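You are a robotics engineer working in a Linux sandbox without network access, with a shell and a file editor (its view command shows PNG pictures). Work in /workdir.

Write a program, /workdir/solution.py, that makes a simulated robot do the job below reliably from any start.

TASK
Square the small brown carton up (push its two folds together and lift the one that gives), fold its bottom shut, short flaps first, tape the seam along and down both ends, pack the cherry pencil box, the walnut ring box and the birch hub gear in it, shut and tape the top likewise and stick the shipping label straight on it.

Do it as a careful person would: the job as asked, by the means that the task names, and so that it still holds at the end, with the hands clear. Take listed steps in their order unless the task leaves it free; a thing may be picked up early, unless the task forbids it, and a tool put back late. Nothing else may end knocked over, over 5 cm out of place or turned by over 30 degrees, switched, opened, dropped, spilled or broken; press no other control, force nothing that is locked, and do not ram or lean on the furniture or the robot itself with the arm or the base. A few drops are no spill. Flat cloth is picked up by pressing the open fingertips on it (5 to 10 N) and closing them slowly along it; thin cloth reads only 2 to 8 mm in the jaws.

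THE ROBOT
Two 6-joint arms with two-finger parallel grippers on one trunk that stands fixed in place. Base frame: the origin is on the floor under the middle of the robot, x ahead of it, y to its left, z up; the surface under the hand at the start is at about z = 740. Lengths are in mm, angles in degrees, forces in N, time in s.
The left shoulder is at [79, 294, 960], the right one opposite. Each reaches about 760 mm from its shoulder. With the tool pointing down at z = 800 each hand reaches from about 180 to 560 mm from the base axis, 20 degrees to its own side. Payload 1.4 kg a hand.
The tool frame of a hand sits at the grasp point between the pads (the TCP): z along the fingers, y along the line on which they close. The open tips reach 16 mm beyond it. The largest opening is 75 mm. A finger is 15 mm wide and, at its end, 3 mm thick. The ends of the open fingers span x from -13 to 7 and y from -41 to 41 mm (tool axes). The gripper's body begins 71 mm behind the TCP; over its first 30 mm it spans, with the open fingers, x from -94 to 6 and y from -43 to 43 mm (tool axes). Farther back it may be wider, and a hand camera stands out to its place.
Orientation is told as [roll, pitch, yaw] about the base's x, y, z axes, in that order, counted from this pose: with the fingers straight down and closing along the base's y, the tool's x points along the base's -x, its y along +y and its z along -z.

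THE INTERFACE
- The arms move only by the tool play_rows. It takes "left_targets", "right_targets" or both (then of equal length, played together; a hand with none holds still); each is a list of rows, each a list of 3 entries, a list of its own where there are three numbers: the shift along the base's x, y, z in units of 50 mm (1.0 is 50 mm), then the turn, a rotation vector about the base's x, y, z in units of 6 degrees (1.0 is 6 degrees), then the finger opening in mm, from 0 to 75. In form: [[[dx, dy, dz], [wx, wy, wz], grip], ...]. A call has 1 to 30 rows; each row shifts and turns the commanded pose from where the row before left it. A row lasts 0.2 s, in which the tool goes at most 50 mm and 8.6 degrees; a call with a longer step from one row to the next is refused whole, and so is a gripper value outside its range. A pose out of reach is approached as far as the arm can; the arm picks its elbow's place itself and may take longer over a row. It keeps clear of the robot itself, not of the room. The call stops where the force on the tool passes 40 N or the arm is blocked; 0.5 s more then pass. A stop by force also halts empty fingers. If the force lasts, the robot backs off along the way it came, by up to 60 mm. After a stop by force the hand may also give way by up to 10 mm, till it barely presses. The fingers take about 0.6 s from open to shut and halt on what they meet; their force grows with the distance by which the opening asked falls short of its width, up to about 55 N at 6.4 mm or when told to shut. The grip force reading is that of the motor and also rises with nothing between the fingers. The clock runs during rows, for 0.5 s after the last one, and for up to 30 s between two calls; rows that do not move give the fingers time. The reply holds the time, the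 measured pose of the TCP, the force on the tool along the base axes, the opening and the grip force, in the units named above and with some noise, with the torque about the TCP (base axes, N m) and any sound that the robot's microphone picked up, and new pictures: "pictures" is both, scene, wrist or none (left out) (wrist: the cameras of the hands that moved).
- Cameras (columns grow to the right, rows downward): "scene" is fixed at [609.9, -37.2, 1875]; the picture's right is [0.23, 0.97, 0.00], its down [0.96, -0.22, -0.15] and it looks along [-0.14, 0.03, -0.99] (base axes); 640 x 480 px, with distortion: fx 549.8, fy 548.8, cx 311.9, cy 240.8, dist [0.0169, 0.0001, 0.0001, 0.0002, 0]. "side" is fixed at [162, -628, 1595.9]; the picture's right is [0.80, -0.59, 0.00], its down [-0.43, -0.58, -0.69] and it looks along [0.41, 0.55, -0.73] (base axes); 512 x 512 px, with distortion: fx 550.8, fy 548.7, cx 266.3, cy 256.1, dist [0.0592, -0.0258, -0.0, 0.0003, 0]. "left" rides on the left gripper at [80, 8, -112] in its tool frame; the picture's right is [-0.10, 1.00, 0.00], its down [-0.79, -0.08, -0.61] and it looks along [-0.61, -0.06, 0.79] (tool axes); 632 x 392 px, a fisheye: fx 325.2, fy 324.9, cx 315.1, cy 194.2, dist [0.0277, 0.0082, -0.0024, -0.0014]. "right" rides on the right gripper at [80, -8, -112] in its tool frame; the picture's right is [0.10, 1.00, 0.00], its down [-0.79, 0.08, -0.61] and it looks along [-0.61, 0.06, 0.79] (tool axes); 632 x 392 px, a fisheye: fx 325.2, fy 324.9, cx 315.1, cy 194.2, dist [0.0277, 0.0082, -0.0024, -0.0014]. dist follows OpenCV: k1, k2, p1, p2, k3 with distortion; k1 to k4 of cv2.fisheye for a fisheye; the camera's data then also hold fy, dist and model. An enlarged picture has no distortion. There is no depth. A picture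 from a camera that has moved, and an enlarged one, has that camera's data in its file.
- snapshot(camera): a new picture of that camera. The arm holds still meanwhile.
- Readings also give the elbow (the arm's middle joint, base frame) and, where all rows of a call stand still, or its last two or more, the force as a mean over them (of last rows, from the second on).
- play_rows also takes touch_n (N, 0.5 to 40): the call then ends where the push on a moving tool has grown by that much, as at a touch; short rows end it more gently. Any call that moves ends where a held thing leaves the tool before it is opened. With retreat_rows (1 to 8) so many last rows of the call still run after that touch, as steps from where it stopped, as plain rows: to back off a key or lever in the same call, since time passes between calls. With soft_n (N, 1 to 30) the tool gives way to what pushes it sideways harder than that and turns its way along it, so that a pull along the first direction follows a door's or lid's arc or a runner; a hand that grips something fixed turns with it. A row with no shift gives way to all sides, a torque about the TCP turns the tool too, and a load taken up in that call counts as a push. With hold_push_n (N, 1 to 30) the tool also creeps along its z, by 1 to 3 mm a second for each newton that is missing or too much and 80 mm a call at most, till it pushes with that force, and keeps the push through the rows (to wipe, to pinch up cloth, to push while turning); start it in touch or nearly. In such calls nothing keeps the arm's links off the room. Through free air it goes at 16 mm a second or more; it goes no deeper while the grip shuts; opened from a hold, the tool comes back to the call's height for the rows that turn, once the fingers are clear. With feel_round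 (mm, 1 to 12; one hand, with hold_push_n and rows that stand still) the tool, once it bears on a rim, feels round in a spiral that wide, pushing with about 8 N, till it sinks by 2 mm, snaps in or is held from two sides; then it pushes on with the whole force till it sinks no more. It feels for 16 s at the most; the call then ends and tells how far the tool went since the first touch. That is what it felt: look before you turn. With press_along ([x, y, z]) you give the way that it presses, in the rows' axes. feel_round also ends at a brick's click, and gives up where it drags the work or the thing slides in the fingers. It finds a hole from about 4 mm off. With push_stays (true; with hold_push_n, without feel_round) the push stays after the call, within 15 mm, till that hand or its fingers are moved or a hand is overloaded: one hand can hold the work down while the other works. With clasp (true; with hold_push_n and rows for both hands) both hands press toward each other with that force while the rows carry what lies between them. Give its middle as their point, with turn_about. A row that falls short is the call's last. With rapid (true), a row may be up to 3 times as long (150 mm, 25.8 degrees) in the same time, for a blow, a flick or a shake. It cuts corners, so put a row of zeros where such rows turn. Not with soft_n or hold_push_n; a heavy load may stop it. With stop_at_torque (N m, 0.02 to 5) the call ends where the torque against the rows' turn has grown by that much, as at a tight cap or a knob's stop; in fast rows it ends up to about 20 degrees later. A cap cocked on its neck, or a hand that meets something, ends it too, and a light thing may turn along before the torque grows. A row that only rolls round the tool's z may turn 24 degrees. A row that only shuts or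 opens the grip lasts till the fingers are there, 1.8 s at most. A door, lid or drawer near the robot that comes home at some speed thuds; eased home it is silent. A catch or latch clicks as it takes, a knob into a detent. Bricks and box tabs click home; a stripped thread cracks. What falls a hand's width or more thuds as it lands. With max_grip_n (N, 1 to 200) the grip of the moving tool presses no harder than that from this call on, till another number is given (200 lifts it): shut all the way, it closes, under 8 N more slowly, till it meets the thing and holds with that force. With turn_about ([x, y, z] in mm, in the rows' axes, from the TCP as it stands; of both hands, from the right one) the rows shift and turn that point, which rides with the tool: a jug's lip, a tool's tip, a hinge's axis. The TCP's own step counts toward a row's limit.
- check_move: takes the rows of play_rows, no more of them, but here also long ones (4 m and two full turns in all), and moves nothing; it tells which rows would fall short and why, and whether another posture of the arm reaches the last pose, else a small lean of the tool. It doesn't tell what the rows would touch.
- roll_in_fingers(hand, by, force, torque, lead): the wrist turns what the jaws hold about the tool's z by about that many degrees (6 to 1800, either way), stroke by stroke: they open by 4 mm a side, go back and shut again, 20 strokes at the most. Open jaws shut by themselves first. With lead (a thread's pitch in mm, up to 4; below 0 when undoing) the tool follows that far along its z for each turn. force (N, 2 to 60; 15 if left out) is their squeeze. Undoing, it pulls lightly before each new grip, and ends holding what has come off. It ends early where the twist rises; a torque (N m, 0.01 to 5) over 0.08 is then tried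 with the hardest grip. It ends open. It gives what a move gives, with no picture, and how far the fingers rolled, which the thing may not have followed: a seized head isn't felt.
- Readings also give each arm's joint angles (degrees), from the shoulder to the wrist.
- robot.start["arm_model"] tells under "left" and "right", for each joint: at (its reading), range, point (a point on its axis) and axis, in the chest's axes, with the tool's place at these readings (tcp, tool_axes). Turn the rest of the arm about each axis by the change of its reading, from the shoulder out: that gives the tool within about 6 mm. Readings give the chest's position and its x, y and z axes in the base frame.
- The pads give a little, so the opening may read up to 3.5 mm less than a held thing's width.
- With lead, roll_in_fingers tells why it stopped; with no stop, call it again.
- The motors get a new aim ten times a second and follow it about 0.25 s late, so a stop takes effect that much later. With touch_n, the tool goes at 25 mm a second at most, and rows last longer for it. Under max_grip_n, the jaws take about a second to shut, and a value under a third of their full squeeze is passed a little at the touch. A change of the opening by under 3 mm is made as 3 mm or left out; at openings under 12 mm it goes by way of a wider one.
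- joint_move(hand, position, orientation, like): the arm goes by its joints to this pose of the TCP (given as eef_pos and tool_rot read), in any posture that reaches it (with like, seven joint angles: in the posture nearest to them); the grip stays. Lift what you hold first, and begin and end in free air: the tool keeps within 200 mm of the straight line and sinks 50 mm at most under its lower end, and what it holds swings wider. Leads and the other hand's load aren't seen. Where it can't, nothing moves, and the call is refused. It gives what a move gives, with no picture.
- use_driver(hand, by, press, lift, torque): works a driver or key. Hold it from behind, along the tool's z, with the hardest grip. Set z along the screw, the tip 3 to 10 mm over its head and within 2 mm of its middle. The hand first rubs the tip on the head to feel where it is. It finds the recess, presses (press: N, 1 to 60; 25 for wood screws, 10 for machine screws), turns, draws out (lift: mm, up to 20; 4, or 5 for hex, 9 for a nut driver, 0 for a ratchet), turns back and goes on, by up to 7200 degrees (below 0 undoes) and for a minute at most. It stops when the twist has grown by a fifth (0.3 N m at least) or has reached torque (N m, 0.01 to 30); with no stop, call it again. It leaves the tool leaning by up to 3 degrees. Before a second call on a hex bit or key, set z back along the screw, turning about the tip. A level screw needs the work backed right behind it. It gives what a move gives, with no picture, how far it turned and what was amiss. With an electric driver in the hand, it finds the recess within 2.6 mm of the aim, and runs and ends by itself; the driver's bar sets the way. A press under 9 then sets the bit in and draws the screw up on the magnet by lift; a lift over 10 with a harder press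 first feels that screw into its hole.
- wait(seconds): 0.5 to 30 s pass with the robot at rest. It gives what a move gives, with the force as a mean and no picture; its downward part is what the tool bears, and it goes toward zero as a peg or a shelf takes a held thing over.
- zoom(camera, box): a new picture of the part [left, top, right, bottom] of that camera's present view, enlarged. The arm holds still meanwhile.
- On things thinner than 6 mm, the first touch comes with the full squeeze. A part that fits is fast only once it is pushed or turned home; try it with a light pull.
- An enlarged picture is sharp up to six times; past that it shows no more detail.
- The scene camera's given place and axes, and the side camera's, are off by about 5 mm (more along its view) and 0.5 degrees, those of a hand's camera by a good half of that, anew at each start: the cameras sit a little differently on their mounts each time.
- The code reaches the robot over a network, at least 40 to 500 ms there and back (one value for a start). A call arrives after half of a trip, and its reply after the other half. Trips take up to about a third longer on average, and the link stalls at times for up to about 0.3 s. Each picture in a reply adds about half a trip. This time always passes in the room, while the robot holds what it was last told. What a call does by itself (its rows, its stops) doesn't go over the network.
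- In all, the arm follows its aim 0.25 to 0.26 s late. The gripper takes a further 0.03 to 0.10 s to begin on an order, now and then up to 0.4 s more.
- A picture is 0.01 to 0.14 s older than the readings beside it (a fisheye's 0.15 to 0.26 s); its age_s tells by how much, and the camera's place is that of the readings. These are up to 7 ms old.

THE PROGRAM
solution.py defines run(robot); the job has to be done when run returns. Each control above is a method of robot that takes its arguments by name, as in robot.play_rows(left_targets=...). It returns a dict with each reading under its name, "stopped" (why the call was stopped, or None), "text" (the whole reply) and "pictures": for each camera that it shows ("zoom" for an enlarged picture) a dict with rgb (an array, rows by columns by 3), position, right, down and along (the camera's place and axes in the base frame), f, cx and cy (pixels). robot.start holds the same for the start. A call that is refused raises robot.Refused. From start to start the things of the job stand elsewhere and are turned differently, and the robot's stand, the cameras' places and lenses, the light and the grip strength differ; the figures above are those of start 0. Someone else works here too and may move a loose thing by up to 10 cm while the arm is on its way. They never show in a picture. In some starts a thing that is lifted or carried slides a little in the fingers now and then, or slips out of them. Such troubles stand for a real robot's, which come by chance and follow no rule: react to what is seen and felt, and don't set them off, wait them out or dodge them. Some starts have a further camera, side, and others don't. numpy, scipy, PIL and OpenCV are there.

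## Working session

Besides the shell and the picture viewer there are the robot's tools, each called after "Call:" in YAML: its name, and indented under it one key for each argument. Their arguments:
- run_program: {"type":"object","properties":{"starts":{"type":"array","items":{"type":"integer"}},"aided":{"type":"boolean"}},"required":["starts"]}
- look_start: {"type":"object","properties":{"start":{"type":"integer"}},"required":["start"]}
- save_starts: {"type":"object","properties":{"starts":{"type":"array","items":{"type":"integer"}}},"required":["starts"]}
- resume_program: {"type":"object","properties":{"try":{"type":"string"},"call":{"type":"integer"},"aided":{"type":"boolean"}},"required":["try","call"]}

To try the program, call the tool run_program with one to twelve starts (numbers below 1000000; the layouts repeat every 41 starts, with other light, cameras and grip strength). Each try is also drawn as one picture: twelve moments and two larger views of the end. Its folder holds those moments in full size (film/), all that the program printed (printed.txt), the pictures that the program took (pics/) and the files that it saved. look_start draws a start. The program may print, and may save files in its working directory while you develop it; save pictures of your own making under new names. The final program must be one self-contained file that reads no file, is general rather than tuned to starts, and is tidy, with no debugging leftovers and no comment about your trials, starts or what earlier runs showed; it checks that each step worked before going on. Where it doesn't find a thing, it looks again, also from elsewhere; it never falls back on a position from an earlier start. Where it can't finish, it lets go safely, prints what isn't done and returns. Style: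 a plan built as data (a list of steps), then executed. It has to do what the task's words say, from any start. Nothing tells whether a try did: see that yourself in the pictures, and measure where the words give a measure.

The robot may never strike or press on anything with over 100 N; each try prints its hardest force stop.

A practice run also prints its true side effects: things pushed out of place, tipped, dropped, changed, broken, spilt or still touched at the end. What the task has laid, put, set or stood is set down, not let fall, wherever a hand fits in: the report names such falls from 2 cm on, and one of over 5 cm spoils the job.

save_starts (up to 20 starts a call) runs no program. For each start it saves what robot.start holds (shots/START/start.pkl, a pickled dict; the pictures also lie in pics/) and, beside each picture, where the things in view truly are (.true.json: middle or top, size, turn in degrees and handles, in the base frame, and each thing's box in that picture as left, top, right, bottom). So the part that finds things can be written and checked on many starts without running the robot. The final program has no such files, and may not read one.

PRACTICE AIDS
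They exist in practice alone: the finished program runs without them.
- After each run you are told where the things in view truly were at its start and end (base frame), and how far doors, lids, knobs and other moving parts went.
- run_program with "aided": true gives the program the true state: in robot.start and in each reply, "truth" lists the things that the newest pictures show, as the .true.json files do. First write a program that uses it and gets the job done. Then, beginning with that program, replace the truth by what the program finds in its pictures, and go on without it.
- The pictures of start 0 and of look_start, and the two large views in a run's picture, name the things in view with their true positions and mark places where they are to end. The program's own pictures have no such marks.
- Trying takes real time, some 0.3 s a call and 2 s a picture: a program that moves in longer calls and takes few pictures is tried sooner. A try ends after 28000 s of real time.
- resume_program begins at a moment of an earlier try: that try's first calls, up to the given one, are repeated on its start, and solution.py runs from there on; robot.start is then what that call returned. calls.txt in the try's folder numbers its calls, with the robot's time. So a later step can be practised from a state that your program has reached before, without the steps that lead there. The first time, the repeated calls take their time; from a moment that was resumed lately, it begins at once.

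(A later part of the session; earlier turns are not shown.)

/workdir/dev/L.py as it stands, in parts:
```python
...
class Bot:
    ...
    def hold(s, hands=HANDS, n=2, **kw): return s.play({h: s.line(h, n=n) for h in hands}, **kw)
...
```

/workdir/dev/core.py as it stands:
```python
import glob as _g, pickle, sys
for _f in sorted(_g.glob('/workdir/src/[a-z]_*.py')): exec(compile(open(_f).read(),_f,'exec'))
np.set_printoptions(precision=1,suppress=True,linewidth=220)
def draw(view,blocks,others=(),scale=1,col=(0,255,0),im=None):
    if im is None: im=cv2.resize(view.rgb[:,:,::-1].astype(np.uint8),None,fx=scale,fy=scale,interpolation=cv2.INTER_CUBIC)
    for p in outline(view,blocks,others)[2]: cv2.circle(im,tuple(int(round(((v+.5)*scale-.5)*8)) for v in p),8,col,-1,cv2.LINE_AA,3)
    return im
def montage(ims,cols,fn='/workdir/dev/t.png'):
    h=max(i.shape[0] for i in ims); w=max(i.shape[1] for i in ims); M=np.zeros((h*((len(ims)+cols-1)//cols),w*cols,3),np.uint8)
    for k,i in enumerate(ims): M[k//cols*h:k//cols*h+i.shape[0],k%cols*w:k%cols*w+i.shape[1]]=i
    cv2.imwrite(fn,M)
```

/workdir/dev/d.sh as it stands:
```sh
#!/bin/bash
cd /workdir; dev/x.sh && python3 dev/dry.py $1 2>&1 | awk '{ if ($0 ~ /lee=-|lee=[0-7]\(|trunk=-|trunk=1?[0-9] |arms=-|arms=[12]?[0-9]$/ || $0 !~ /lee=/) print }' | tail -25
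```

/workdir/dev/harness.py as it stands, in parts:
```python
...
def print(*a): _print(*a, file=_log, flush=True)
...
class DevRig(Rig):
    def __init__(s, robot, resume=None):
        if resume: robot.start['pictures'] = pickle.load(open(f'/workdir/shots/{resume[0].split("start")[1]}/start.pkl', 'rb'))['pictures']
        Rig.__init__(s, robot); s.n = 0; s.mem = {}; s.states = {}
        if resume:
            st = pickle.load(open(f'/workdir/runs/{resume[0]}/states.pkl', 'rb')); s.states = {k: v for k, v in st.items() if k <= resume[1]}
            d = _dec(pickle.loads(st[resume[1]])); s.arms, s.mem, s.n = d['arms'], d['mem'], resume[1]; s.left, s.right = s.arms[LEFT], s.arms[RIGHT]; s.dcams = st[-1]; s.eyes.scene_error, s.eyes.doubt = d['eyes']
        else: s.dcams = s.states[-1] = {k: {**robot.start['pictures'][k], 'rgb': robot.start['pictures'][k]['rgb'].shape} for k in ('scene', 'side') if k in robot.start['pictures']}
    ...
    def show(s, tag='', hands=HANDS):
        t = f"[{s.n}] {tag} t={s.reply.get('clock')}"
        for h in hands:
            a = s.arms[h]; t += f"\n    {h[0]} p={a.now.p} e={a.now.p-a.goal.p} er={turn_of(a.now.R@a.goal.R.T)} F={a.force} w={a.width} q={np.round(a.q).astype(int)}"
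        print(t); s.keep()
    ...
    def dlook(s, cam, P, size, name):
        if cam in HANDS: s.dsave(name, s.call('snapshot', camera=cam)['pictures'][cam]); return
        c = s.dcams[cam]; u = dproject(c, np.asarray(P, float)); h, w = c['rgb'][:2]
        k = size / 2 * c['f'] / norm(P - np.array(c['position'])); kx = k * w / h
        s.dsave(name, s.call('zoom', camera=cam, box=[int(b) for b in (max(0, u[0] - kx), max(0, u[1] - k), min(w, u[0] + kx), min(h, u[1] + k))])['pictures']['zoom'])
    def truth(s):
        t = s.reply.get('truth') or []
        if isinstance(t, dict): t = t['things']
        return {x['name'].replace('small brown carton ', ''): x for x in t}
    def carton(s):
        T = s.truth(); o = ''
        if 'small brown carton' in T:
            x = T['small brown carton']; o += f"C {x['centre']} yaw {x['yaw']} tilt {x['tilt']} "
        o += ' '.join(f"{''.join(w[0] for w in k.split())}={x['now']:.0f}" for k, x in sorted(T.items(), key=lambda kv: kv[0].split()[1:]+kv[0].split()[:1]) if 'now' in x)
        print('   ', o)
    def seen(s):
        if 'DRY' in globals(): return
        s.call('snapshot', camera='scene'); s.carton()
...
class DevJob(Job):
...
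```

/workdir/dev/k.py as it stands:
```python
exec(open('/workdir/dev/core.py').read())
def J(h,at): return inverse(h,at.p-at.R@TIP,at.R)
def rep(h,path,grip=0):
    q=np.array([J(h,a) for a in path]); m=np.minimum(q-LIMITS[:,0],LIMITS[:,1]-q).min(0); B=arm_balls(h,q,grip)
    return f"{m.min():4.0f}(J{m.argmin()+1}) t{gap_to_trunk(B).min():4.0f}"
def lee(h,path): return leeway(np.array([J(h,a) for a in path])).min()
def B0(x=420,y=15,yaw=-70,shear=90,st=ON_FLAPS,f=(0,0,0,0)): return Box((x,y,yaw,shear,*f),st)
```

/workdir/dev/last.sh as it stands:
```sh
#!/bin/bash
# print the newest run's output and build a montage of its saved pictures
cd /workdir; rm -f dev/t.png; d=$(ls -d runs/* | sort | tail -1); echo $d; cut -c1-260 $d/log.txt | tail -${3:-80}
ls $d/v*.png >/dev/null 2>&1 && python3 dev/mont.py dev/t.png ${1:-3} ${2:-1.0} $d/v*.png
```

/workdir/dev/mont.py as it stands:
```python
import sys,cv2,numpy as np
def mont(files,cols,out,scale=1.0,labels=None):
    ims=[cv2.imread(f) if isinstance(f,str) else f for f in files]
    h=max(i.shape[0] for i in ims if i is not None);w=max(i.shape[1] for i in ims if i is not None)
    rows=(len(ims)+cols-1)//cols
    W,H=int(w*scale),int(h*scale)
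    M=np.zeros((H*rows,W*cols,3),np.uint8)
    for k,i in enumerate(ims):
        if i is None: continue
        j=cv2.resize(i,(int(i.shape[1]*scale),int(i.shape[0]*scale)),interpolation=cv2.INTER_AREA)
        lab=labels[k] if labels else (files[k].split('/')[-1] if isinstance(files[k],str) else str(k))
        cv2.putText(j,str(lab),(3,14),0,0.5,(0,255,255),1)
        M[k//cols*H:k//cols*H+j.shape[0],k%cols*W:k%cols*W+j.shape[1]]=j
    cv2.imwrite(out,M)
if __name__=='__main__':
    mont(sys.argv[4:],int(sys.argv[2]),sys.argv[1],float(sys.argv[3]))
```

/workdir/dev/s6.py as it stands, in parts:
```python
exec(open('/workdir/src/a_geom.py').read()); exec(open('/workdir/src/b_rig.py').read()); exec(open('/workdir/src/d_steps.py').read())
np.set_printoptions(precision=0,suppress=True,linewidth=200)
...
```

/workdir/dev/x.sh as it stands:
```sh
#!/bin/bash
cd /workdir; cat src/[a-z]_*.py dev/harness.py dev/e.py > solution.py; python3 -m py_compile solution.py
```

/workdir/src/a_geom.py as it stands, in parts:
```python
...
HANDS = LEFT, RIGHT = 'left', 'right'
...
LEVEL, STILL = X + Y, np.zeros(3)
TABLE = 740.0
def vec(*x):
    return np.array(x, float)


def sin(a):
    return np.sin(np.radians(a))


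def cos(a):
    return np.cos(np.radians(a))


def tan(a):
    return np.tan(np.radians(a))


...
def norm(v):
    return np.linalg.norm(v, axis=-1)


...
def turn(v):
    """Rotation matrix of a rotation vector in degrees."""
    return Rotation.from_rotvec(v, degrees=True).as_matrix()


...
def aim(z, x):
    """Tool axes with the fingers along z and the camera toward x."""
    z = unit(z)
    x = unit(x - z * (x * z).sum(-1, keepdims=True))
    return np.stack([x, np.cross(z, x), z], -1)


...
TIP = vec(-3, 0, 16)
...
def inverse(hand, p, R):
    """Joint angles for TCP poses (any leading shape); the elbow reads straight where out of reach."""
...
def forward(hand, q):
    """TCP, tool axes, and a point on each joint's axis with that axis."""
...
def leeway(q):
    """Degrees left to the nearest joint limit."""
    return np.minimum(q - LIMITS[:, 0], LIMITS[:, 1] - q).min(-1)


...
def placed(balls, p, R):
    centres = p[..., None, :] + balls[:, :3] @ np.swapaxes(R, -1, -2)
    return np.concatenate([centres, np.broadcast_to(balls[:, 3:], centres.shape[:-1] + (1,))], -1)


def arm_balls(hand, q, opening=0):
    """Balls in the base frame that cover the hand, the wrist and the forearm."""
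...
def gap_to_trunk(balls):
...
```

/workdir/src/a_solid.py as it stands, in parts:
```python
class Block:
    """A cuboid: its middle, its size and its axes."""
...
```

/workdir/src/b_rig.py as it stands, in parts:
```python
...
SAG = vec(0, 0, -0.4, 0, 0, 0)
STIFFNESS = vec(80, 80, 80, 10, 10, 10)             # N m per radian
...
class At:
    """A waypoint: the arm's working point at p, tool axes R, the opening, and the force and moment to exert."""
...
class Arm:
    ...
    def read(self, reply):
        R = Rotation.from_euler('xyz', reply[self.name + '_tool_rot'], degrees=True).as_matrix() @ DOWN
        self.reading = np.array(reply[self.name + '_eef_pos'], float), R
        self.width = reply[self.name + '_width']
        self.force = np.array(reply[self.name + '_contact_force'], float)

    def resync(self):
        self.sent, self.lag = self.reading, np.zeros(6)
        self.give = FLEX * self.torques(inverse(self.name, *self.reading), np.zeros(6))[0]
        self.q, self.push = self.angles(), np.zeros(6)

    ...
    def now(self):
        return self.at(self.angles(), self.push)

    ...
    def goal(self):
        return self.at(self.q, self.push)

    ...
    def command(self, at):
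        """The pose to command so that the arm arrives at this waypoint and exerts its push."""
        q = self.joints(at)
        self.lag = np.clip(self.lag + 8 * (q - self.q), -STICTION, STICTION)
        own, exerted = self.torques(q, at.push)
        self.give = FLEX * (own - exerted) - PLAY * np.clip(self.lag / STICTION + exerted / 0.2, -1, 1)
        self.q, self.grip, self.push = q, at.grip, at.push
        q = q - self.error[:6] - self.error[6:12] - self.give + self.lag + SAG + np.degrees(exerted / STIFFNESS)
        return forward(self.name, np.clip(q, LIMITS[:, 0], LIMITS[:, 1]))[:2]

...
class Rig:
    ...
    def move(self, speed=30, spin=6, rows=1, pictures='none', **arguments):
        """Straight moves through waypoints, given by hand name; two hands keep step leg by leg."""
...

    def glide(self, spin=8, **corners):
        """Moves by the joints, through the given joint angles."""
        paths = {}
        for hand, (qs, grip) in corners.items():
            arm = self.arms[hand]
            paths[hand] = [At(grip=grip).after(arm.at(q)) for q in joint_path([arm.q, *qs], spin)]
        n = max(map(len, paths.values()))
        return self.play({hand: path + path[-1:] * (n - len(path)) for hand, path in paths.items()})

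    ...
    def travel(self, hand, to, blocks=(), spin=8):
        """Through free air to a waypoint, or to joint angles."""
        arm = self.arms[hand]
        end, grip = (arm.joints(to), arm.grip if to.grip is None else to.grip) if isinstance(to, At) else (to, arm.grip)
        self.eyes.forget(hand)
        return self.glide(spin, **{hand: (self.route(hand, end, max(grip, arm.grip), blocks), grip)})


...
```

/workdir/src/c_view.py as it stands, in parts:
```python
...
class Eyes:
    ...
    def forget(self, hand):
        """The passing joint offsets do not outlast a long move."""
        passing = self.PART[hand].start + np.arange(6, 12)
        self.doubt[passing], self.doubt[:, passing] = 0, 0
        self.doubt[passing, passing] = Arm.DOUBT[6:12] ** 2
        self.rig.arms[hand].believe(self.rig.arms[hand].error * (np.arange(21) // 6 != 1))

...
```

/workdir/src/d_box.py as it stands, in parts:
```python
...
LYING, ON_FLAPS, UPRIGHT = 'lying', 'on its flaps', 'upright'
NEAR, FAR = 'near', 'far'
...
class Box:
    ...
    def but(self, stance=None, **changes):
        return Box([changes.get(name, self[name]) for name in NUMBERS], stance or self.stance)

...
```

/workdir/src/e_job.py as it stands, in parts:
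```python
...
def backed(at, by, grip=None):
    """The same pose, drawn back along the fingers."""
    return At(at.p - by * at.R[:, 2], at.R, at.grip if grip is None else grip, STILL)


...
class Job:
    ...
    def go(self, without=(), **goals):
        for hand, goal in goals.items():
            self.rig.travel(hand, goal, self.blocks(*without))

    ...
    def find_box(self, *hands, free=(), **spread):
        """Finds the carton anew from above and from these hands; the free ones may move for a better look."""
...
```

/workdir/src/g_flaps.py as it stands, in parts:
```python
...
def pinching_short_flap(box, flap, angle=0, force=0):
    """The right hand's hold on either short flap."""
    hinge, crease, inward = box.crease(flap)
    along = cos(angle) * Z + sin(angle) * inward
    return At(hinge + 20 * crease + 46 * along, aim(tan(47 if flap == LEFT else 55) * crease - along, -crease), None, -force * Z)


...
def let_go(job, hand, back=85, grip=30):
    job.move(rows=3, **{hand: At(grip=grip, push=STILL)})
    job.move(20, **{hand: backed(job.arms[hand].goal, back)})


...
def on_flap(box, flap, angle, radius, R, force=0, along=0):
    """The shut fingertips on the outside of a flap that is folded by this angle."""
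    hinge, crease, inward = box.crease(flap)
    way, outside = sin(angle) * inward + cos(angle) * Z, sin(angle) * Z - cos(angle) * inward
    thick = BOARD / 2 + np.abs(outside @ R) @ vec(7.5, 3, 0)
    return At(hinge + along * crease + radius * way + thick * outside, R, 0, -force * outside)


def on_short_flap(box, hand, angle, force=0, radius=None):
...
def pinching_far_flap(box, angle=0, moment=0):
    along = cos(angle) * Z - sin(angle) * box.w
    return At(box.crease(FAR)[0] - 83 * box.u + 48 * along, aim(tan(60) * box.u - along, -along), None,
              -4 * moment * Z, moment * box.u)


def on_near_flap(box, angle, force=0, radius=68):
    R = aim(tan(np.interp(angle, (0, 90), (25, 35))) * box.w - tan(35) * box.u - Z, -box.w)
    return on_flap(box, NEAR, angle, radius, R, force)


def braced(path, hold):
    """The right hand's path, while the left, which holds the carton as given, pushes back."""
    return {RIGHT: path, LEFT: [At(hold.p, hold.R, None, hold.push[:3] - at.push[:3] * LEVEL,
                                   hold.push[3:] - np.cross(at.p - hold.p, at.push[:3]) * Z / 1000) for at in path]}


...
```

View /workdir/dev/t.png

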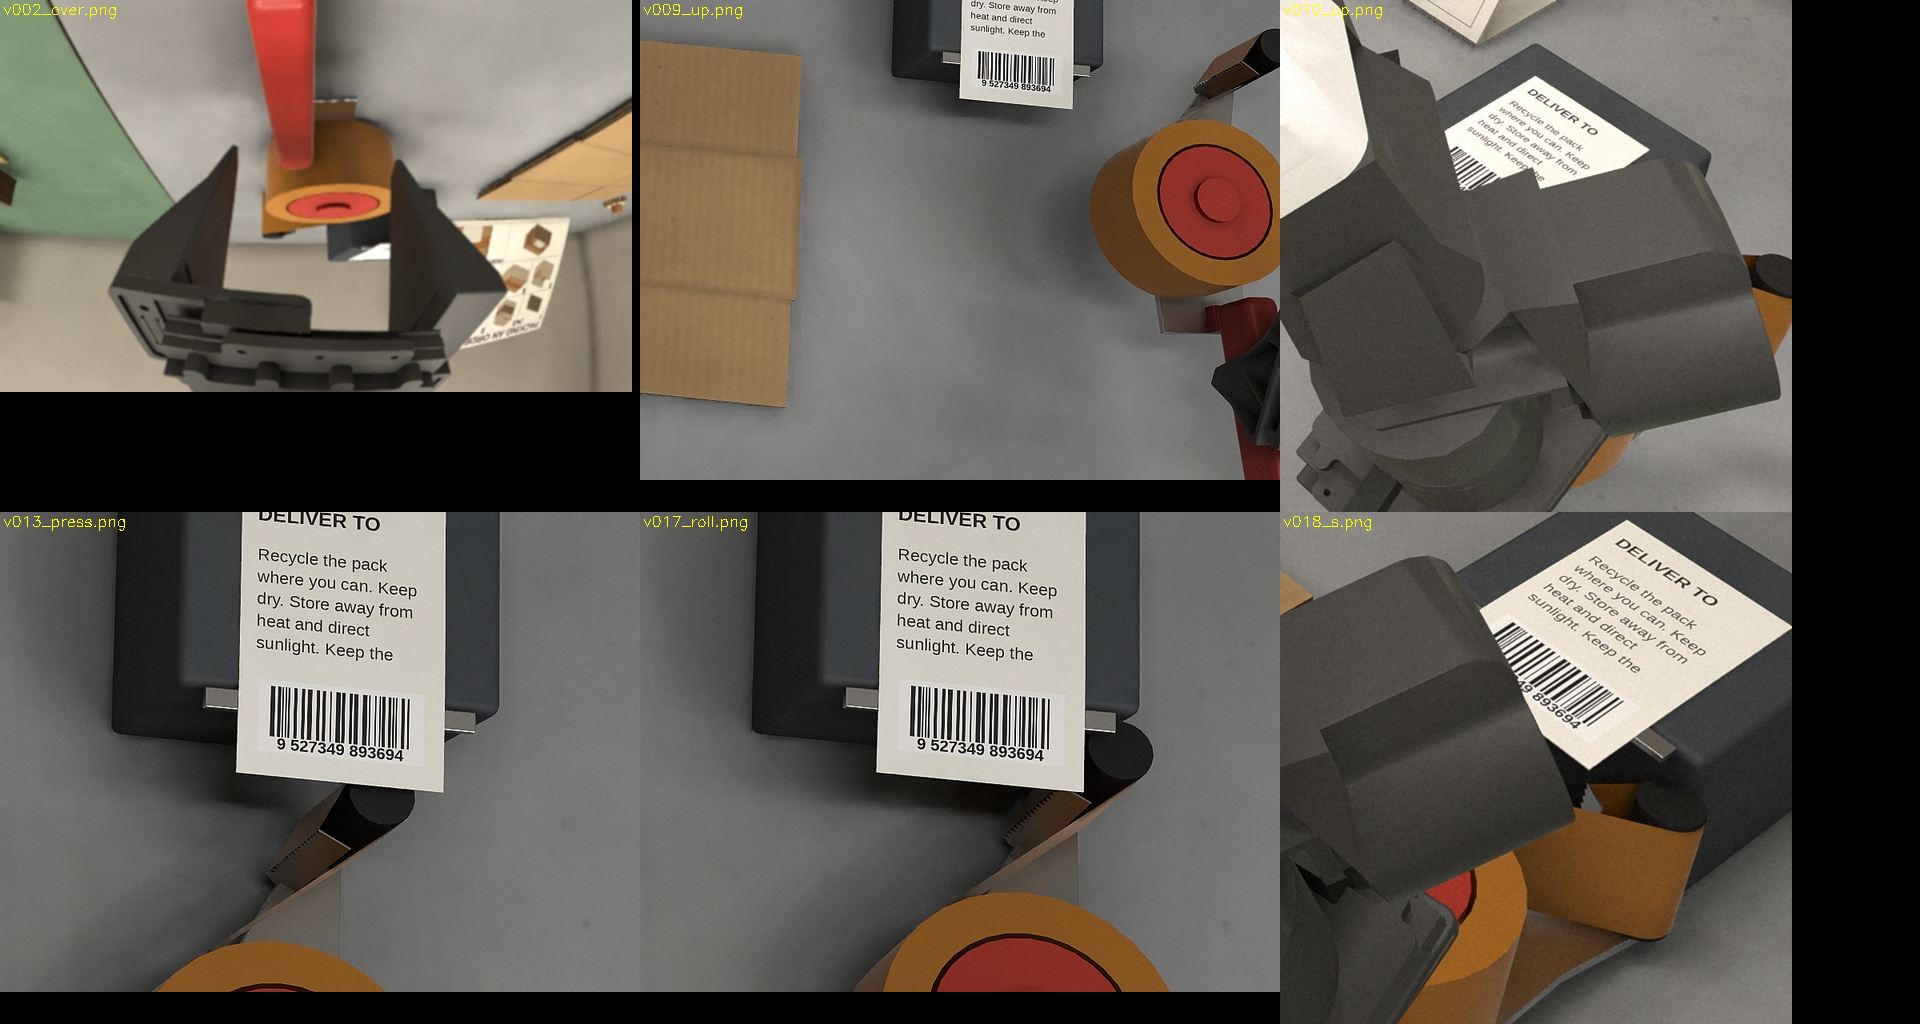

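```bash
cd /workdir; python3 - <<'EOF'
p='src/g_flaps.py'; s=open(p).read()
i=s.index("def on_near_flap("); j=s.index("def braced(")
s=s[:i]+'''def on_near_flap(box, angle, force=0, radius=None):
    R = aim(tan(np.interp(angle, (0, 90), (25, 35))) * box.w - tan(35) * box.u - Z, -box.w)
    return on_flap(box, NEAR, angle, radius or np.interp(angle, (50, 90), (68, 60)), R, force, np.interp(angle, (40, 90), (0, 15)))


def on_far_flap(box, angle, force=0, radius=None, grip=26):
    """The left hand's farther finger on the far flap; at the end the nearer one is on the near flap."""
    at = on_flap(box, FAR, angle, radius or np.interp(angle, (40, 90), (66, 62)), aim(tan(38) * box.u - Z, -box.u), force, -30)
    return At(at.p - (grip / 2 + np.interp(angle, (60, 90), (3, 1.5))) * box.w, at.R, grip, at.push)


'''+s[j:]
s+='''

def hold_long_flaps(job):
    """The left hand leaves the far flap, pushes it shut from outside and ends with a finger on either long flap."""
    job.move(rows=3, right=At(on_near_flap(job.box, 90).p, push=-15 * Z), left=At(push=job.left.push * 0.7))
    job.move(8, left=pinching_far_flap(job.box, 26, 0.05))
    let_go(job, LEFT, 70)
    job.box = job.box.but(near=90, right=90, left=90, far=20)
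    job.go(left=on_far_flap(job.box, -5, 0, 135))
    box = job.find_box(LEFT, shear=2, far=8)
    job.move(rows=3, right=At(on_near_flap(box, 90).p, push=-15 * Z))
    job.move(15, left=[on_far_flap(box, box[FAR] - 22, 0, 100), on_far_flap(box, box[FAR] - 16)])
    for angles in ((box[FAR], 35, 48), (62, 76, 88)):
        job.move(8, left=[on_far_flap(box, a, np.interp(a, (box[FAR], 45), (1, 6))) for a in angles])
        job.rig.show(f'far {angles[-1]}'); job.rig.seen()
    job.move(rows=5, left=on_far_flap(box, 90, 19), right=At(push=-4 * Z))
    job.move(15, right=backed(job.right.goal, 60))
    job.box = box.but(far=90)
    job.find_box(RIGHT, shear=2, far=3, near=3)
    job.rig.show('held')
'''
open(p,'w').write(s)
EOF
cat > src/h_tape.py <<'EOF'

# ----------------------------------------------------------------------------- the tape gun

GUN_WEIGHT, GUN_MIDDLE, ROLLER, ROLLER_RADIUS = 3.0, vec(25, 0, 30), vec(141.5, -50.5, 31), 12.0
GUN_BALLS = np.array([(x, -17.5, 29, 19) for x in (-137, -110, -80, -50)]
                     + [(36 + 30 * cos(a), 8.5 + 30 * sin(a), 31, 28) for a in range(0, 360, 60)]
                     + [(141.5, -50.5, z, 13) for z in (14, 31, 48)] + [(110, -25, 22, 22)])
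FOR_TURNING = vec(-60, -17.5, 8), aim(tan(32) * X - Z, -X)      # holds on the handle: fingertips and tool axes
FOR_TAPING = vec(-47, -17.5, 9), aim(tan(15) * X - Z, X)        # in the axes of the gun as it lies


def gun_blocks(place):
    axes, origin = turn(place[2] * Z), vec(place[0], place[1], TABLE)
    return [Block(origin + axes @ c, size, axes) for c, size in
            (((-89, -17.5, 23), (128, 22, 46)), ((36, 8.5, 29), (104, 104, 58)), ((122, -36, 29), (64, 54, 58)))]


def at_gun(place, hold, up=0, grip=None):
    """The fingertips at the handle of the gun that lies at this place."""
    axes = turn(place[2] * Z)
    return At(vec(place[0], place[1], TABLE + up) + axes @ hold[0], axes @ hold[1], grip, STILL)


def take_gun(job, hold):
    job.go(right=at_gun(job.gun, hold, 90, 60))
    job.move(15, right=at_gun(job.gun, hold))
    job.move(rows=4, right=At(grip=0))
    job.rig.show('gun', [RIGHT])

    def in_hand(points):
        return (points - hold[0]) @ hold[1] + TIP

    job.right.load, job.right.cargo = (GUN_WEIGHT, in_hand(GUN_MIDDLE)), np.c_[in_hand(GUN_BALLS[:, :3]), GUN_BALLS[:, 3]]
    del job.things['gun']
    job.move(15, right=at_gun(job.gun, hold, 100))
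    return in_hand(ROLLER)


def lay_gun(job, place, hold):
    job.go(right=at_gun(place, hold, 100))
    job.move(15, right=at_gun(place, hold, 15))
    job.move(5, right=at_gun(place, hold, 0))
    job.right.load = job.right.cargo = None
    job.move(rows=2, right=At())
    job.move(rows=3, right=At(grip=55))
    job.move(20, right=at_gun(place, hold, 80))
    job.gun, job.things['gun'] = place, gun_blocks(place)


def rolling(box, along, up, lean=0, push=STILL):
    """The gun hanging over the seam with its roller here, its handle leaning toward the left end."""
    down = sin(lean) * box.u - cos(lean) * Z
    return At(box.at(along, 0, up), aim(-box.w, down) @ FOR_TAPING[1], None, push)
EOF
cat > dev/s8.py <<'EOF'
exec(open('/workdir/dev/k.py').read())
def G(hold): return (ROLLER-hold[0])@hold[1]+TIP, np.c_[(GUN_BALLS[:,:3]-hold[0])@hold[1]+TIP,GUN_BALLS[:,3]]
def tape(b,pts,lq):
    pt,cg=G(FOR_TAPING); P=[rolling(b,*p) for p in pts]; q=np.array([inverse(RIGHT,a.p-a.R@pt,a.R) for a in P]); B=np.concatenate([arm_balls(RIGHT,q,22),placed(cg,*forward(RIGHT,q)[:2])],1)
    return min(leeway(q).min(),gap_to_trunk(B).min()/2)
def sc(h,path,grip=0):
    q=np.array([J(h,a) for a in path]); return min(leeway(q).min(),gap_to_trunk(arm_balls(h,q,grip)).min()/2)
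print('cols: prebend, shorts L,R, far pinch, near, far press, tape start, air cut, wall roll')
for yaw in (-75,-65,-55,-45):
  for x in (390,430,470):
    o=[]
    for y in (-70,-30,15):
        r=[]
        for st in (ON_FLAPS,UPRIGHT):
            b=B0(x,y,yaw,90,st)
            r.append([sc(RIGHT,[pinching_short_flap(b,f,a) for f in HANDS for a in (0,58)]) if st==ON_FLAPS else 99,
              *[sc(h,[on_short_flap(b,h,a) for a in (-5,45,92,156 if h==LEFT else 92)]) for h in HANDS],
              sc(LEFT,[pinching_far_flap(b,a) for a in (0,22,44)]),sc(RIGHT,[on_near_flap(b,a) for a in (-14,45,90)]),sc(LEFT,[on_far_flap(b,a) for a in (0,45,90)]),
              tape(b,[(140,-50,2),(125,10,2),(0,13,2)],0),tape(b,[(-170,-37,20)],0),tape(b,[(-125,0,50),(-125,-55,50),(-135,-60,70)],0)])
        o.append(' '.join('%3.0f'%v for v in np.min(r,0)))
    print(yaw,x,' | '.join(o))
EOF
python3 dev/s8.py
```

```text
cols: prebend, shorts L,R, far pinch, near, far press, tape start, air cut, wall roll
-75 390  29  43  24  27  41  36  25  28  -3 |  26  44  31  22  43  37  27  27 -10 |  23  43  38  18  43  35  30  26 -29
-75 430  33  39  23  35  45  29  33  33  11 |  29  42  29  30  49  30  35  31 -12 |  26  44  36  27  52  30  38  23 -30
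-75 470  36  33  22  41  43  -8  41  37  17 |  33  36  28  38  47  15  43  35 -15 |  29  39  33  35  49  21  46  13 -33
-65 390  37  42  12  24  37  43  32  35  -5 |  35  43  19  18  42  44  33  34 -23 |  32  43  26  12  47  43  36  33 -34
-65 430  43  40  11  31  35  38  40  40   6 |  39  43  17  25  40  39  41  38  -7 |  36  44  24  21  44  39  44  37 -14
-65 470  47  35  10  39  33  25  49  45   9 |  43  39  16  34  37  32  50  43   9 |  39  42  20  29  41  33  53  41  -8
-55 390  33  37   0  24  26  48  40  41  -1 |  40  39   7  17  32  49  41  41  -8 |  42  40  14  10  38  48  43  40 -23
-55 430  40  38  -1  30  24  44  47  48   0 |  46  40   5  23  29  45  50  47   0 |  46  42  12  17  34  45  52  45 -20
-55 470  39  36  -2  37  20  38  55  54   9 |  44  40   4  31  25  40  58  52   9 |  48  43   4  25  29  41  62  50  -6
-45 390  30  31 -11  27  15  48  42  40  -1 |  37  33  -5  19  21  48  46  41  -1 |  43  35   3  11  26  48  51  40 -19
-45 430  32  32 -12  32  11  48  47  42  -1 |  36  35  -6  25  16  49  53  46  -1 |  41  38   0  17  21  49  58  46  -9
-45 470  30  32 -21  38   6  44  47  45   1 |  34  36 -20  31  11  46  52  53   1 |  38  39 -21  24  15  46  58  57   1
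```

```bash
cd /workdir; cat > dev/e.py <<'EOF'
def exp(robot):
    j = DevJob(robot, ('048_start22', 117)); b=j.rig
    hold_long_flaps(j); b.dlook('scene', j.box.at(), 400, 'held')
    j.gun=vec(435,-449,10); j.things['gun']=gun_blocks(j.gun)
    take_gun(j,FOR_TURNING); lay_gun(j,vec(425,-510,46),FOR_TURNING)
    b.dlook('scene',vec(425,-510,770),450,'gun'); print(b.truth().get('red tape gun'))
    j.right.point=take_gun(j,FOR_TAPING)
    j.go(right=rolling(j.box,190,-20,2)); b.show('ready'); b.dlook('scene', j.box.at(110), 500, 'ready'); print(b.truth().get('red tape gun')); b.dlook('side', j.box.at(110,0,50), 500, 'ready')
EOF
dev/d.sh; python3 dev/dry.py | tail -12
```

```text
take_gun:1158 r n=7 lee=45(J3) trunk=83 table=15 dq=3 | arms=408
lay_gun:1163 r n=6 lee=24(J6) trunk=126 table=100 dq=9 | arms=414
lay_gun:1164 r n=6 lee=24(J6) trunk=156 table=15 dq=3 | arms=449
lay_gun:1165 r n=3 lee=24(J6) trunk=161 table=0 dq=1 | arms=456
lay_gun:1167 r n=2 lee=24(J6) trunk=162 table=0 dq=0 | arms=457
lay_gun:1168 r n=3 lee=24(J6) trunk=162 table=0 dq=0 | arms=457
lay_gun:1169 r n=5 lee=24(J6) trunk=156 table=16 dq=3 | arms=449
take_gun:1148 r n=15 lee=30(J4) trunk=148 table=85 dq=13 | arms=449
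take_gun:1149 r n=7 lee=33(J6) trunk=156 table=1 dq=2 | arms=455
take_gun:1150 r n=4 lee=33(J6) trunk=163 table=1 dq=0 | arms=464
take_gun:1158 r n=7 lee=30(J4) trunk=155 table=15 dq=3 | arms=453
exp:1276 r n=14 lee=34(J4) trunk=127 table=118 dq=7 | arms=203
```

Call:
resume_program:
  try: "048_start22"
  call: 117
  aided: true

```text
start 22: the program ran to its end; ended at 274 s after 36 calls; force stops 0; side effects: order carton back bottom is still touched; order carton front bottom is still touched; order gun is still touched; picture: runs/049_start22/film.png
truly, at the start (base frame, mm): small brown carton middle [445.0, 52.0, 742.0], turned -90.0 degrees; cherry pencil box middle [417.0, 385.0, 757.0], turned -13.0 degrees; small brown carton inside top [400.0, 52.0, 818.0], turned -90.0 degrees; walnut ring box middle [461.0, 268.0, 760.0], turned 17.0 degrees; birch hub gear middle [591.0, 228.0, 754.0], turned -50.0 degrees; shipping label middle [590.0, -333.0, 815.0], turned -90.0 degrees; small brown carton back bottom flap middle [356.0, -98.0, 751.0], turned to 0.0 degrees (shut 90.0, open 0.0); small brown carton right bottom flap middle [360.0, -133.0, 744.0], turned to -0.0 degrees (shut 90.0, open 0.0); small brown carton front bottom flap middle [356.0, 52.0, 742.0], turned to 0.0 degrees (shut 90.0, open 0.0); small brown carton back wall middle [445.0, -98.0, 751.0], turned to 178.0 degrees (shut 90.0, open 0.0); small brown carton left bottom flap middle [360.0, 87.0, 748.0], turned to 0.0 degrees (shut 90.0, open 0.0); small brown carton right wall middle [445.0, -133.0, 744.0], turned to 2.0 degrees (shut 90.0, open 0.0); small brown carton left wall middle [445.0, 87.0, 748.0], turned to 2.0 degrees (shut 90.0, open 0.0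); small brown carton back top flap middle [534.0, -98.0, 751.0], turned to 0.0 degrees (shut 90.0, open 0.0); small brown carton right top flap middle [530.0, -133.0, 744.0], turned to -0.0 degrees (shut 90.0, open 0.0); small brown carton front top flap middle [534.0, 52.0, 742.0], turned to 0.0 degrees (shut 90.0, open 0.0)
truly, at the end (base frame, mm): small brown carton middle [329.0, -31.0, 866.0], turned -61.0 degrees; cherry pencil box middle [417.0, 385.0, 757.0], turned -13.0 degrees; small brown carton inside top [397.0, 6.0, 911.0], turned -61.0 degrees; walnut ring box middle [461.0, 268.0, 760.0], turned 17.0 degrees; birch hub gear middle [591.0, 228.0, 754.0], turned -50.0 degrees; shipping label middle [590.0, -333.0, 815.0], turned -90.0 degrees; small brown carton left bottom flap middle [361.0, 71.0, 913.0], turned to 90.4 degrees (shut 90.0, open 0.0); small brown carton back bottom flap middle [430.0, 26.0, 917.0], turned to 90.3 degrees (shut 90.0, open 0.0); small brown carton front bottom flap middle [363.0, -13.0, 917.0], turned to 90.4 degrees (shut 90.0, open 0.0); red tape gun middle [513.0, -197.0, 1045.0], turned -63.0 degrees; small brown carton left wall middle [343.0, 105.0, 866.0], turned to 90.6 degrees (shut 90.0, open 0.0); small brown carton back wall middle [463.0, 44.0, 866.0], turned to 89.4 degrees (shut 90.0, open 0.0); small brown carton right bottom flap middle [431.0, -58.0, 913.0], turned to 90.0 degrees (shut 90.0, open 0.0); small brown carton left top flap middle [342.0, 105.0, 781.0], turned to -1.2 degrees (shut 90.0, open 0.0); small brown carton right wall middle [450.0, -91.0, 866.0], turned to 90.6 degrees (shut 90.0, open 0.0); small brown carton back top flap middle [464.0, 45.0, 778.0], turned to -1.1 degrees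 (shut 90.0, open 0.0)
truly, parts that move: small brown carton back bottom flap turns from 90 (shut) to 0 (open) degrees: 0 at the start, -10 to 90.3 on the way, 90.3 at the end; small brown carton right bottom flap turns from 90 (shut) to 0 (open) degrees: -0 at the start, -5.6 to 99.8 on the way, 90 at the end; small brown carton front bottom flap turns from 90 (shut) to 0 (open) degrees: 0 at the start, -1.5 to 90.4 on the way, 90.4 at the end; small brown carton back wall turns from 90 (shut) to 0 (open) degrees: 178 at the start, 87.2 to 178 on the way, 89.4 at the end; small brown carton left bottom flap turns from 90 (shut) to 0 (open) degrees: 0 at the start, 0 to 165.7 on the way, 90.4 at the end; small brown carton right wall turns from 90 (shut) to 0 (open) degrees: 2 at the start, 2 to 92.8 on the way, 90.6 at the end; small brown carton left wall turns from 90 (shut) to 0 (open) degrees: 2 at the start, 2 to 92.8 on the way, 90.6 at the end; small brown carton back top flap turns from 90 (shut) to 0 (open) degrees: 0 at the start, -2.8 to 1.5 on the way, -1.1 at the end
```

```bash
cd /workdir; dev/last.sh 4 0.75
```

```text
runs/049_start22
[124] fit True [391.2   8.  -61.3  90.   89.8  90.   90.2  24.4] d=[ 4.5 -2.6  0.8  0.6] cnt=[[133, 131], [98, 94]] |s|=2.0 err [-5.9  2.2  0.5] -0.3 tips [-2.9 -2.1  0.1] [ 0.  -0.1  0. ]
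    C [330.0, -31.0, 866.0] yaw -61.0 tilt 90 bbf=24 fbf=90 lbf=90 rbf=90 btf=-1 ftf=2 rtf=1 bw=90 lw=90 rw=90
[127] far 48 t=227.6
    l p=[395.2  40.8 965.8] e=[ 3.9 -1.4 -0.1] er=[ 0.1 -0.7 -0.4] F=[ 7.8 -0.4  4.9] w=26.0 q=[ 33   5 105  35  73 -23]
    r p=[372.3  -5.1 930.1] e=[-11.7   8.    6.9] er=[3.  4.1 1.6] F=[-3.6 -0.1 18.7] w=0.0 q=[ 29  17 108  20  61  20]
    C [327.0, -32.0, 866.0] yaw -61.0 tilt 90 bbf=50 fbf=90 lbf=90 rbf=90 btf=-3 ftf=4 rtf=1 bw=90 lw=90 rw=90
[129] far 88 t=229.8
    l p=[378.4  32.  928.8] e=[ 1.6 -2.3  3.4] er=[-0.5 -0.  -0.5] F=[-0.4  1.2 10.1] w=25.7 q=[ 36   5 114  25  74 -21]
    r p=[372.4  -5.2 930. ] e=[-11.6   7.9   6.8] er=[3.  4.1 1.6] F=[-2.2  0.5 16.8] w=0.0 q=[ 29  17 108  20  61  20]
    C [327.0, -32.0, 866.0] yaw -61.0 tilt 90 bbf=90 fbf=90 lbf=90 rbf=90 btf=-3 ftf=4 ltf=-1 bw=90 lw=90 rw=90
[134] fit True [393.3   3.6 -61.2  89.6  89.8  90.   92.   91.1] d=[ 2.  -4.4  0.2 -0.5] cnt=[[108, 58], [118, 112]] |s|=1.8 err [-3.  -1.8  0.5] -0.2 tips [ 0.  -0.1 -0. ] [-0.5 -0.3 -1.3]
    C [329.0, -31.0, 866.0] yaw -61.0 tilt 90 bbf=90 fbf=90 lbf=90 rbf=90 btf=-1 ftf=2 ltf=-1 bw=90 lw=90 rw=90
[134] held t=None
    l p=[378.6  28.9 926.4] e=[ 1.7 -5.3  3.2] er=[-1.1 -0.4 -0.4] F=[ 0.8  0.4 23.4] w=25.7 q=[ 35   5 115  25  74 -21]
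    r p=[375.5 -54.2 967.5] e=[ 4.5 -0.4  2.9] er=[ 0.6 -0.4 -0.4] F=[-0.6  0.3 -2.5] w=0.0 q=[ 24   8 108  31  58  15]
[138] gun t=242.8
    r p=[ 380.1 -474.2  747.6] e=[ 1.2  2.4 -0.4] er=[ 1.1 -0.3  0.3] F=[ 2.4 -2.6  0.1] w=21.7 q=[-35  29 130  -3  68 -40]
{'name': 'red tape gun', 'centre': [433.0, -514.0, 769.0], 'size': [307.0, 125.0, 58.0], 'yaw': 45.0, 'tilt': 0, 'foot_top_z': [740.0, 798.0], 'handles': [[379.0, -592.0, 769.0]]}
[149] gun t=264.9
    r p=[ 404.1 -558.3  747.4] e=[-0.9 -2.4 -1.6] er=[-0.4  0.1 -0.1] F=[ 1.2 -2.5  2.4] w=22.0 q=[-47  50  90  41  75  87]
[151] ready t=273.2
    l p=[378.8  29.1 925.7] e=[ 2.  -5.1  2.6] er=[-1.  -0.5  0.3] F=[ 1.1  1.3 21.6] w=25.7 q=[ 35   5 115  25  74 -21]
    r p=[ 473.5 -159.2  890.1] e=[-11.4   3.6  -6.9] er=[ 0.9  2.9 -0.4] F=[ 6.   0.7 -2.2] w=22.0 q=[ 10  -4 115  -6  72  -7]
{'name': 'red tape gun', 'centre': [513.0, -197.0, 1045.0], 'size': [307.0, 125.0, 58.0], 'yaw': -63.0, 'tilt': 90, 'foot_top_z': [890.0, 1200.0], 'handles': [[504.0, -180.0, 1138.0]]}
```

View /workdir/dev/t.png

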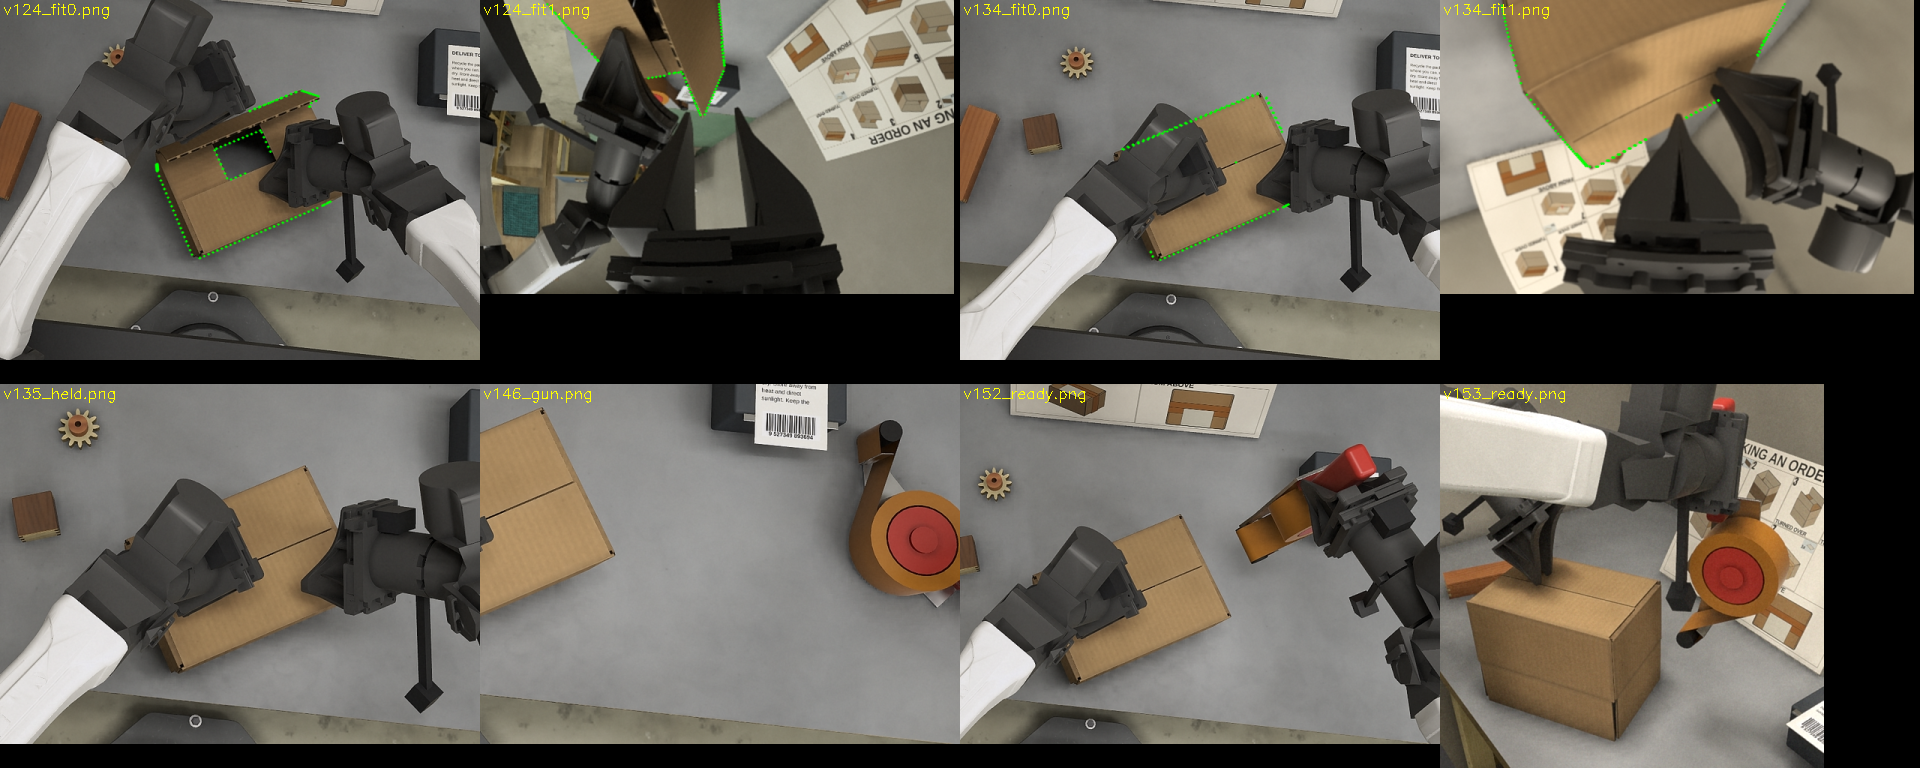

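```bash
cd /workdir; python3 - <<'EOF'
p='src/b_rig.py'; s=open(p).read()
s=s.replace("        self.sent, self.lag = self.reading, np.zeros(6)\n","        self.sent, self.lag, self.trim = self.reading, np.zeros(6), np.zeros(6)\n")
s=s.replace("- self.give + self.lag + SAG + np.degrees(exerted / STIFFNESS)","- self.give + self.lag + self.trim + SAG + np.degrees(exerted / STIFFNESS)")
s=s.replace('''    def glide(self, spin=8''','''    def settle(self, *hands, within=2.0):
        """Works off what friction and sag have left of the last move, for hands that touch nothing."""
        for _ in range(3):
            off = [self.arms[hand] for hand in hands if norm(self.arms[hand].now.p - self.arms[hand].goal.p) > within]
            for arm in off:
                short = arm.q - arm.angles()
                arm.trim = np.clip(arm.trim + np.where(short * arm.lag > 0, short, 0), -5, 5)
            if off:
                self.move(**{arm.name: At() for arm in off})

    def glide(self, spin=8''')
s=s.replace("        self.eyes.forget(hand)\n","        self.eyes.forget(hand)\n        arm.trim = np.zeros(6)\n")
open(p,'w').write(s)
p='dev/harness.py'; s=open(p).read()
s=s.replace("s.eyes.scene_error, s.eyes.doubt = d['eyes']","s.eyes.scene_error, s.eyes.doubt = d['eyes']; [a.__dict__.setdefault('trim', np.zeros(6)) for a in s.arms.values()]")
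open(p,'w').write(s)
EOF
cat > dev/e.py <<'EOF'
def exp(robot):
    j = DevJob(robot, ('049_start22', 153)); b=j.rig; B=j.box; u=B.u
    def see(n,al=90,up=-10): b.show(n); b.dlook('side', B.at(al,0,up), 260, n); b.carton()
    j.move(15,right=rolling(B,145,-52,2)); b.settle(RIGHT); b.show('pre',[RIGHT]); print(b.right.trim)
    j.move(5,right=rolling(B,125,-52,2)); j.move(rows=3,right=At(push=-6*u)); see('press')
    j.move(6,right=rolling(B,125,-25,2,-6*u+2*Z)); see('up1')
    j.move(6,right=rolling(B,125,-2,2,-6*u+2*Z)); see('up2')
    j.move(5,right=[rolling(B,111+14*cos(a),1+13*sin(a),2,-7*(cos(a)*u+sin(a)*Z)+2*(cos(a)*Z-sin(a)*u)) for a in (30,60,90)]); see('edge')
    j.move(8,right=[rolling(B,95,13.5,2,-10*Z-2*u),rolling(B,30,13.5,2)]); see('top',60)
    b.dlook('scene', B.at(60), 300, 'top')
EOF
sed -i 's/def rolling(box, along, up, lean=0, push=STILL)/def rolling(box, along, up, lean=0, push=None)/' src/h_tape.py; dev/d.sh
```

```text
(no output)
```

Call:
resume_program:
  try: "049_start22"
  call: 153
  aided: true

```text
start 22: the program ran to its end; ended at 292 s after 16 calls; force stops 0; side effects: order carton back bottom is still touched; order carton front bottom is still touched; order gun is still touched; picture: runs/050_start22/film.png
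truly, at the start (base frame, mm): small brown carton middle [445.0, 52.0, 742.0], turned -90.0 degrees; cherry pencil box middle [417.0, 385.0, 757.0], turned -13.0 degrees; small brown carton inside top [400.0, 52.0, 818.0], turned -90.0 degrees; walnut ring box middle [461.0, 268.0, 760.0], turned 17.0 degrees; birch hub gear middle [591.0, 228.0, 754.0], turned -50.0 degrees; shipping label middle [590.0, -333.0, 815.0], turned -90.0 degrees; small brown carton back bottom flap middle [356.0, -98.0, 751.0], turned to 0.0 degrees (shut 90.0, open 0.0); small brown carton right bottom flap middle [360.0, -133.0, 744.0], turned to -0.0 degrees (shut 90.0, open 0.0); small brown carton front bottom flap middle [356.0, 52.0, 742.0], turned to 0.0 degrees (shut 90.0, open 0.0); small brown carton back wall middle [445.0, -98.0, 751.0], turned to 178.0 degrees (shut 90.0, open 0.0); small brown carton left bottom flap middle [360.0, 87.0, 748.0], turned to 0.0 degrees (shut 90.0, open 0.0); small brown carton right wall middle [445.0, -133.0, 744.0], turned to 2.0 degrees (shut 90.0, open 0.0); small brown carton left wall middle [445.0, 87.0, 748.0], turned to 2.0 degrees (shut 90.0, open 0.0); small brown carton back top flap middle [534.0, -98.0, 751.0], turned to 0.0 degrees (shut 90.0, open 0.0); small brown carton right top flap middle [530.0, -133.0, 744.0], turned to -0.0 degrees (shut 90.0, open 0.0); small brown carton front top flap middle [534.0, 52.0, 742.0], turned to 0.0 degrees (shut 90.0, open 0.0)
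truly, at the end (base frame, mm): small brown carton middle [330.0, -31.0, 866.0], turned -61.0 degrees; cherry pencil box middle [417.0, 385.0, 757.0], turned -13.0 degrees; small brown carton inside top [397.0, 6.0, 911.0], turned -61.0 degrees; walnut ring box middle [461.0, 268.0, 760.0], turned 17.0 degrees; birch hub gear middle [591.0, 228.0, 754.0], turned -50.0 degrees; shipping label middle [590.0, -333.0, 815.0], turned -90.0 degrees; small brown carton left bottom flap middle [362.0, 72.0, 913.0], turned to 90.7 degrees (shut 90.0, open 0.0); small brown carton back bottom flap middle [430.0, 26.0, 917.0], turned to 90.3 degrees (shut 90.0, open 0.0); small brown carton front bottom flap middle [363.0, -13.0, 917.0], turned to 90.4 degrees (shut 90.0, open 0.0); red tape gun middle [424.0, -47.0, 1070.0], turned 144.0 degrees; small brown carton left wall middle [343.0, 105.0, 866.0], turned to 90.6 degrees (shut 90.0, open 0.0); small brown carton back wall middle [464.0, 45.0, 866.0], turned to 89.4 degrees (shut 90.0, open 0.0); small brown carton right bottom flap middle [432.0, -58.0, 913.0], turned to 90.1 degrees (shut 90.0, open 0.0); small brown carton left top flap middle [343.0, 106.0, 781.0], turned to -1.2 degrees (shut 90.0, open 0.0); small brown carton right wall middle [451.0, -91.0, 866.0], turned to 90.6 degrees (shut 90.0, open 0.0); small brown carton back top flap middle [464.0, 45.0, 778.0], turned to -0.7 degrees (shut 90.0, open 0.0)
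truly, parts that move: small brown carton back bottom flap turns from 90 (shut) to 0 (open) degrees: 0 at the start, 0 to 90.3 on the way, 90.3 at the end; small brown carton right bottom flap turns from 90 (shut) to 0 (open) degrees: -0 at the start, -0 to 90.1 on the way, 90.1 at the end; small brown carton front bottom flap turns from 90 (shut) to 0 (open) degrees: 0 at the start, 0 to 90.4 on the way, 90.4 at the end; small brown carton back wall turns from 90 (shut) to 0 (open) degrees: 178 at the start, 89.1 to 178 on the way, 89.4 at the end; small brown carton left bottom flap turns from 90 (shut) to 0 (open) degrees: 0 at the start, 0 to 90.7 on the way, 90.7 at the end; small brown carton right wall turns from 90 (shut) to 0 (open) degrees: 2 at the start, 2 to 90.9 on the way, 90.6 at the end; small brown carton left wall turns from 90 (shut) to 0 (open) degrees: 2 at the start, 2 to 90.9 on the way, 90.6 at the end; small brown carton back top flap turns from 90 (shut) to 0 (open) degrees: 0 at the start, -2.8 to 1.5 on the way, -0.7 at the end
```

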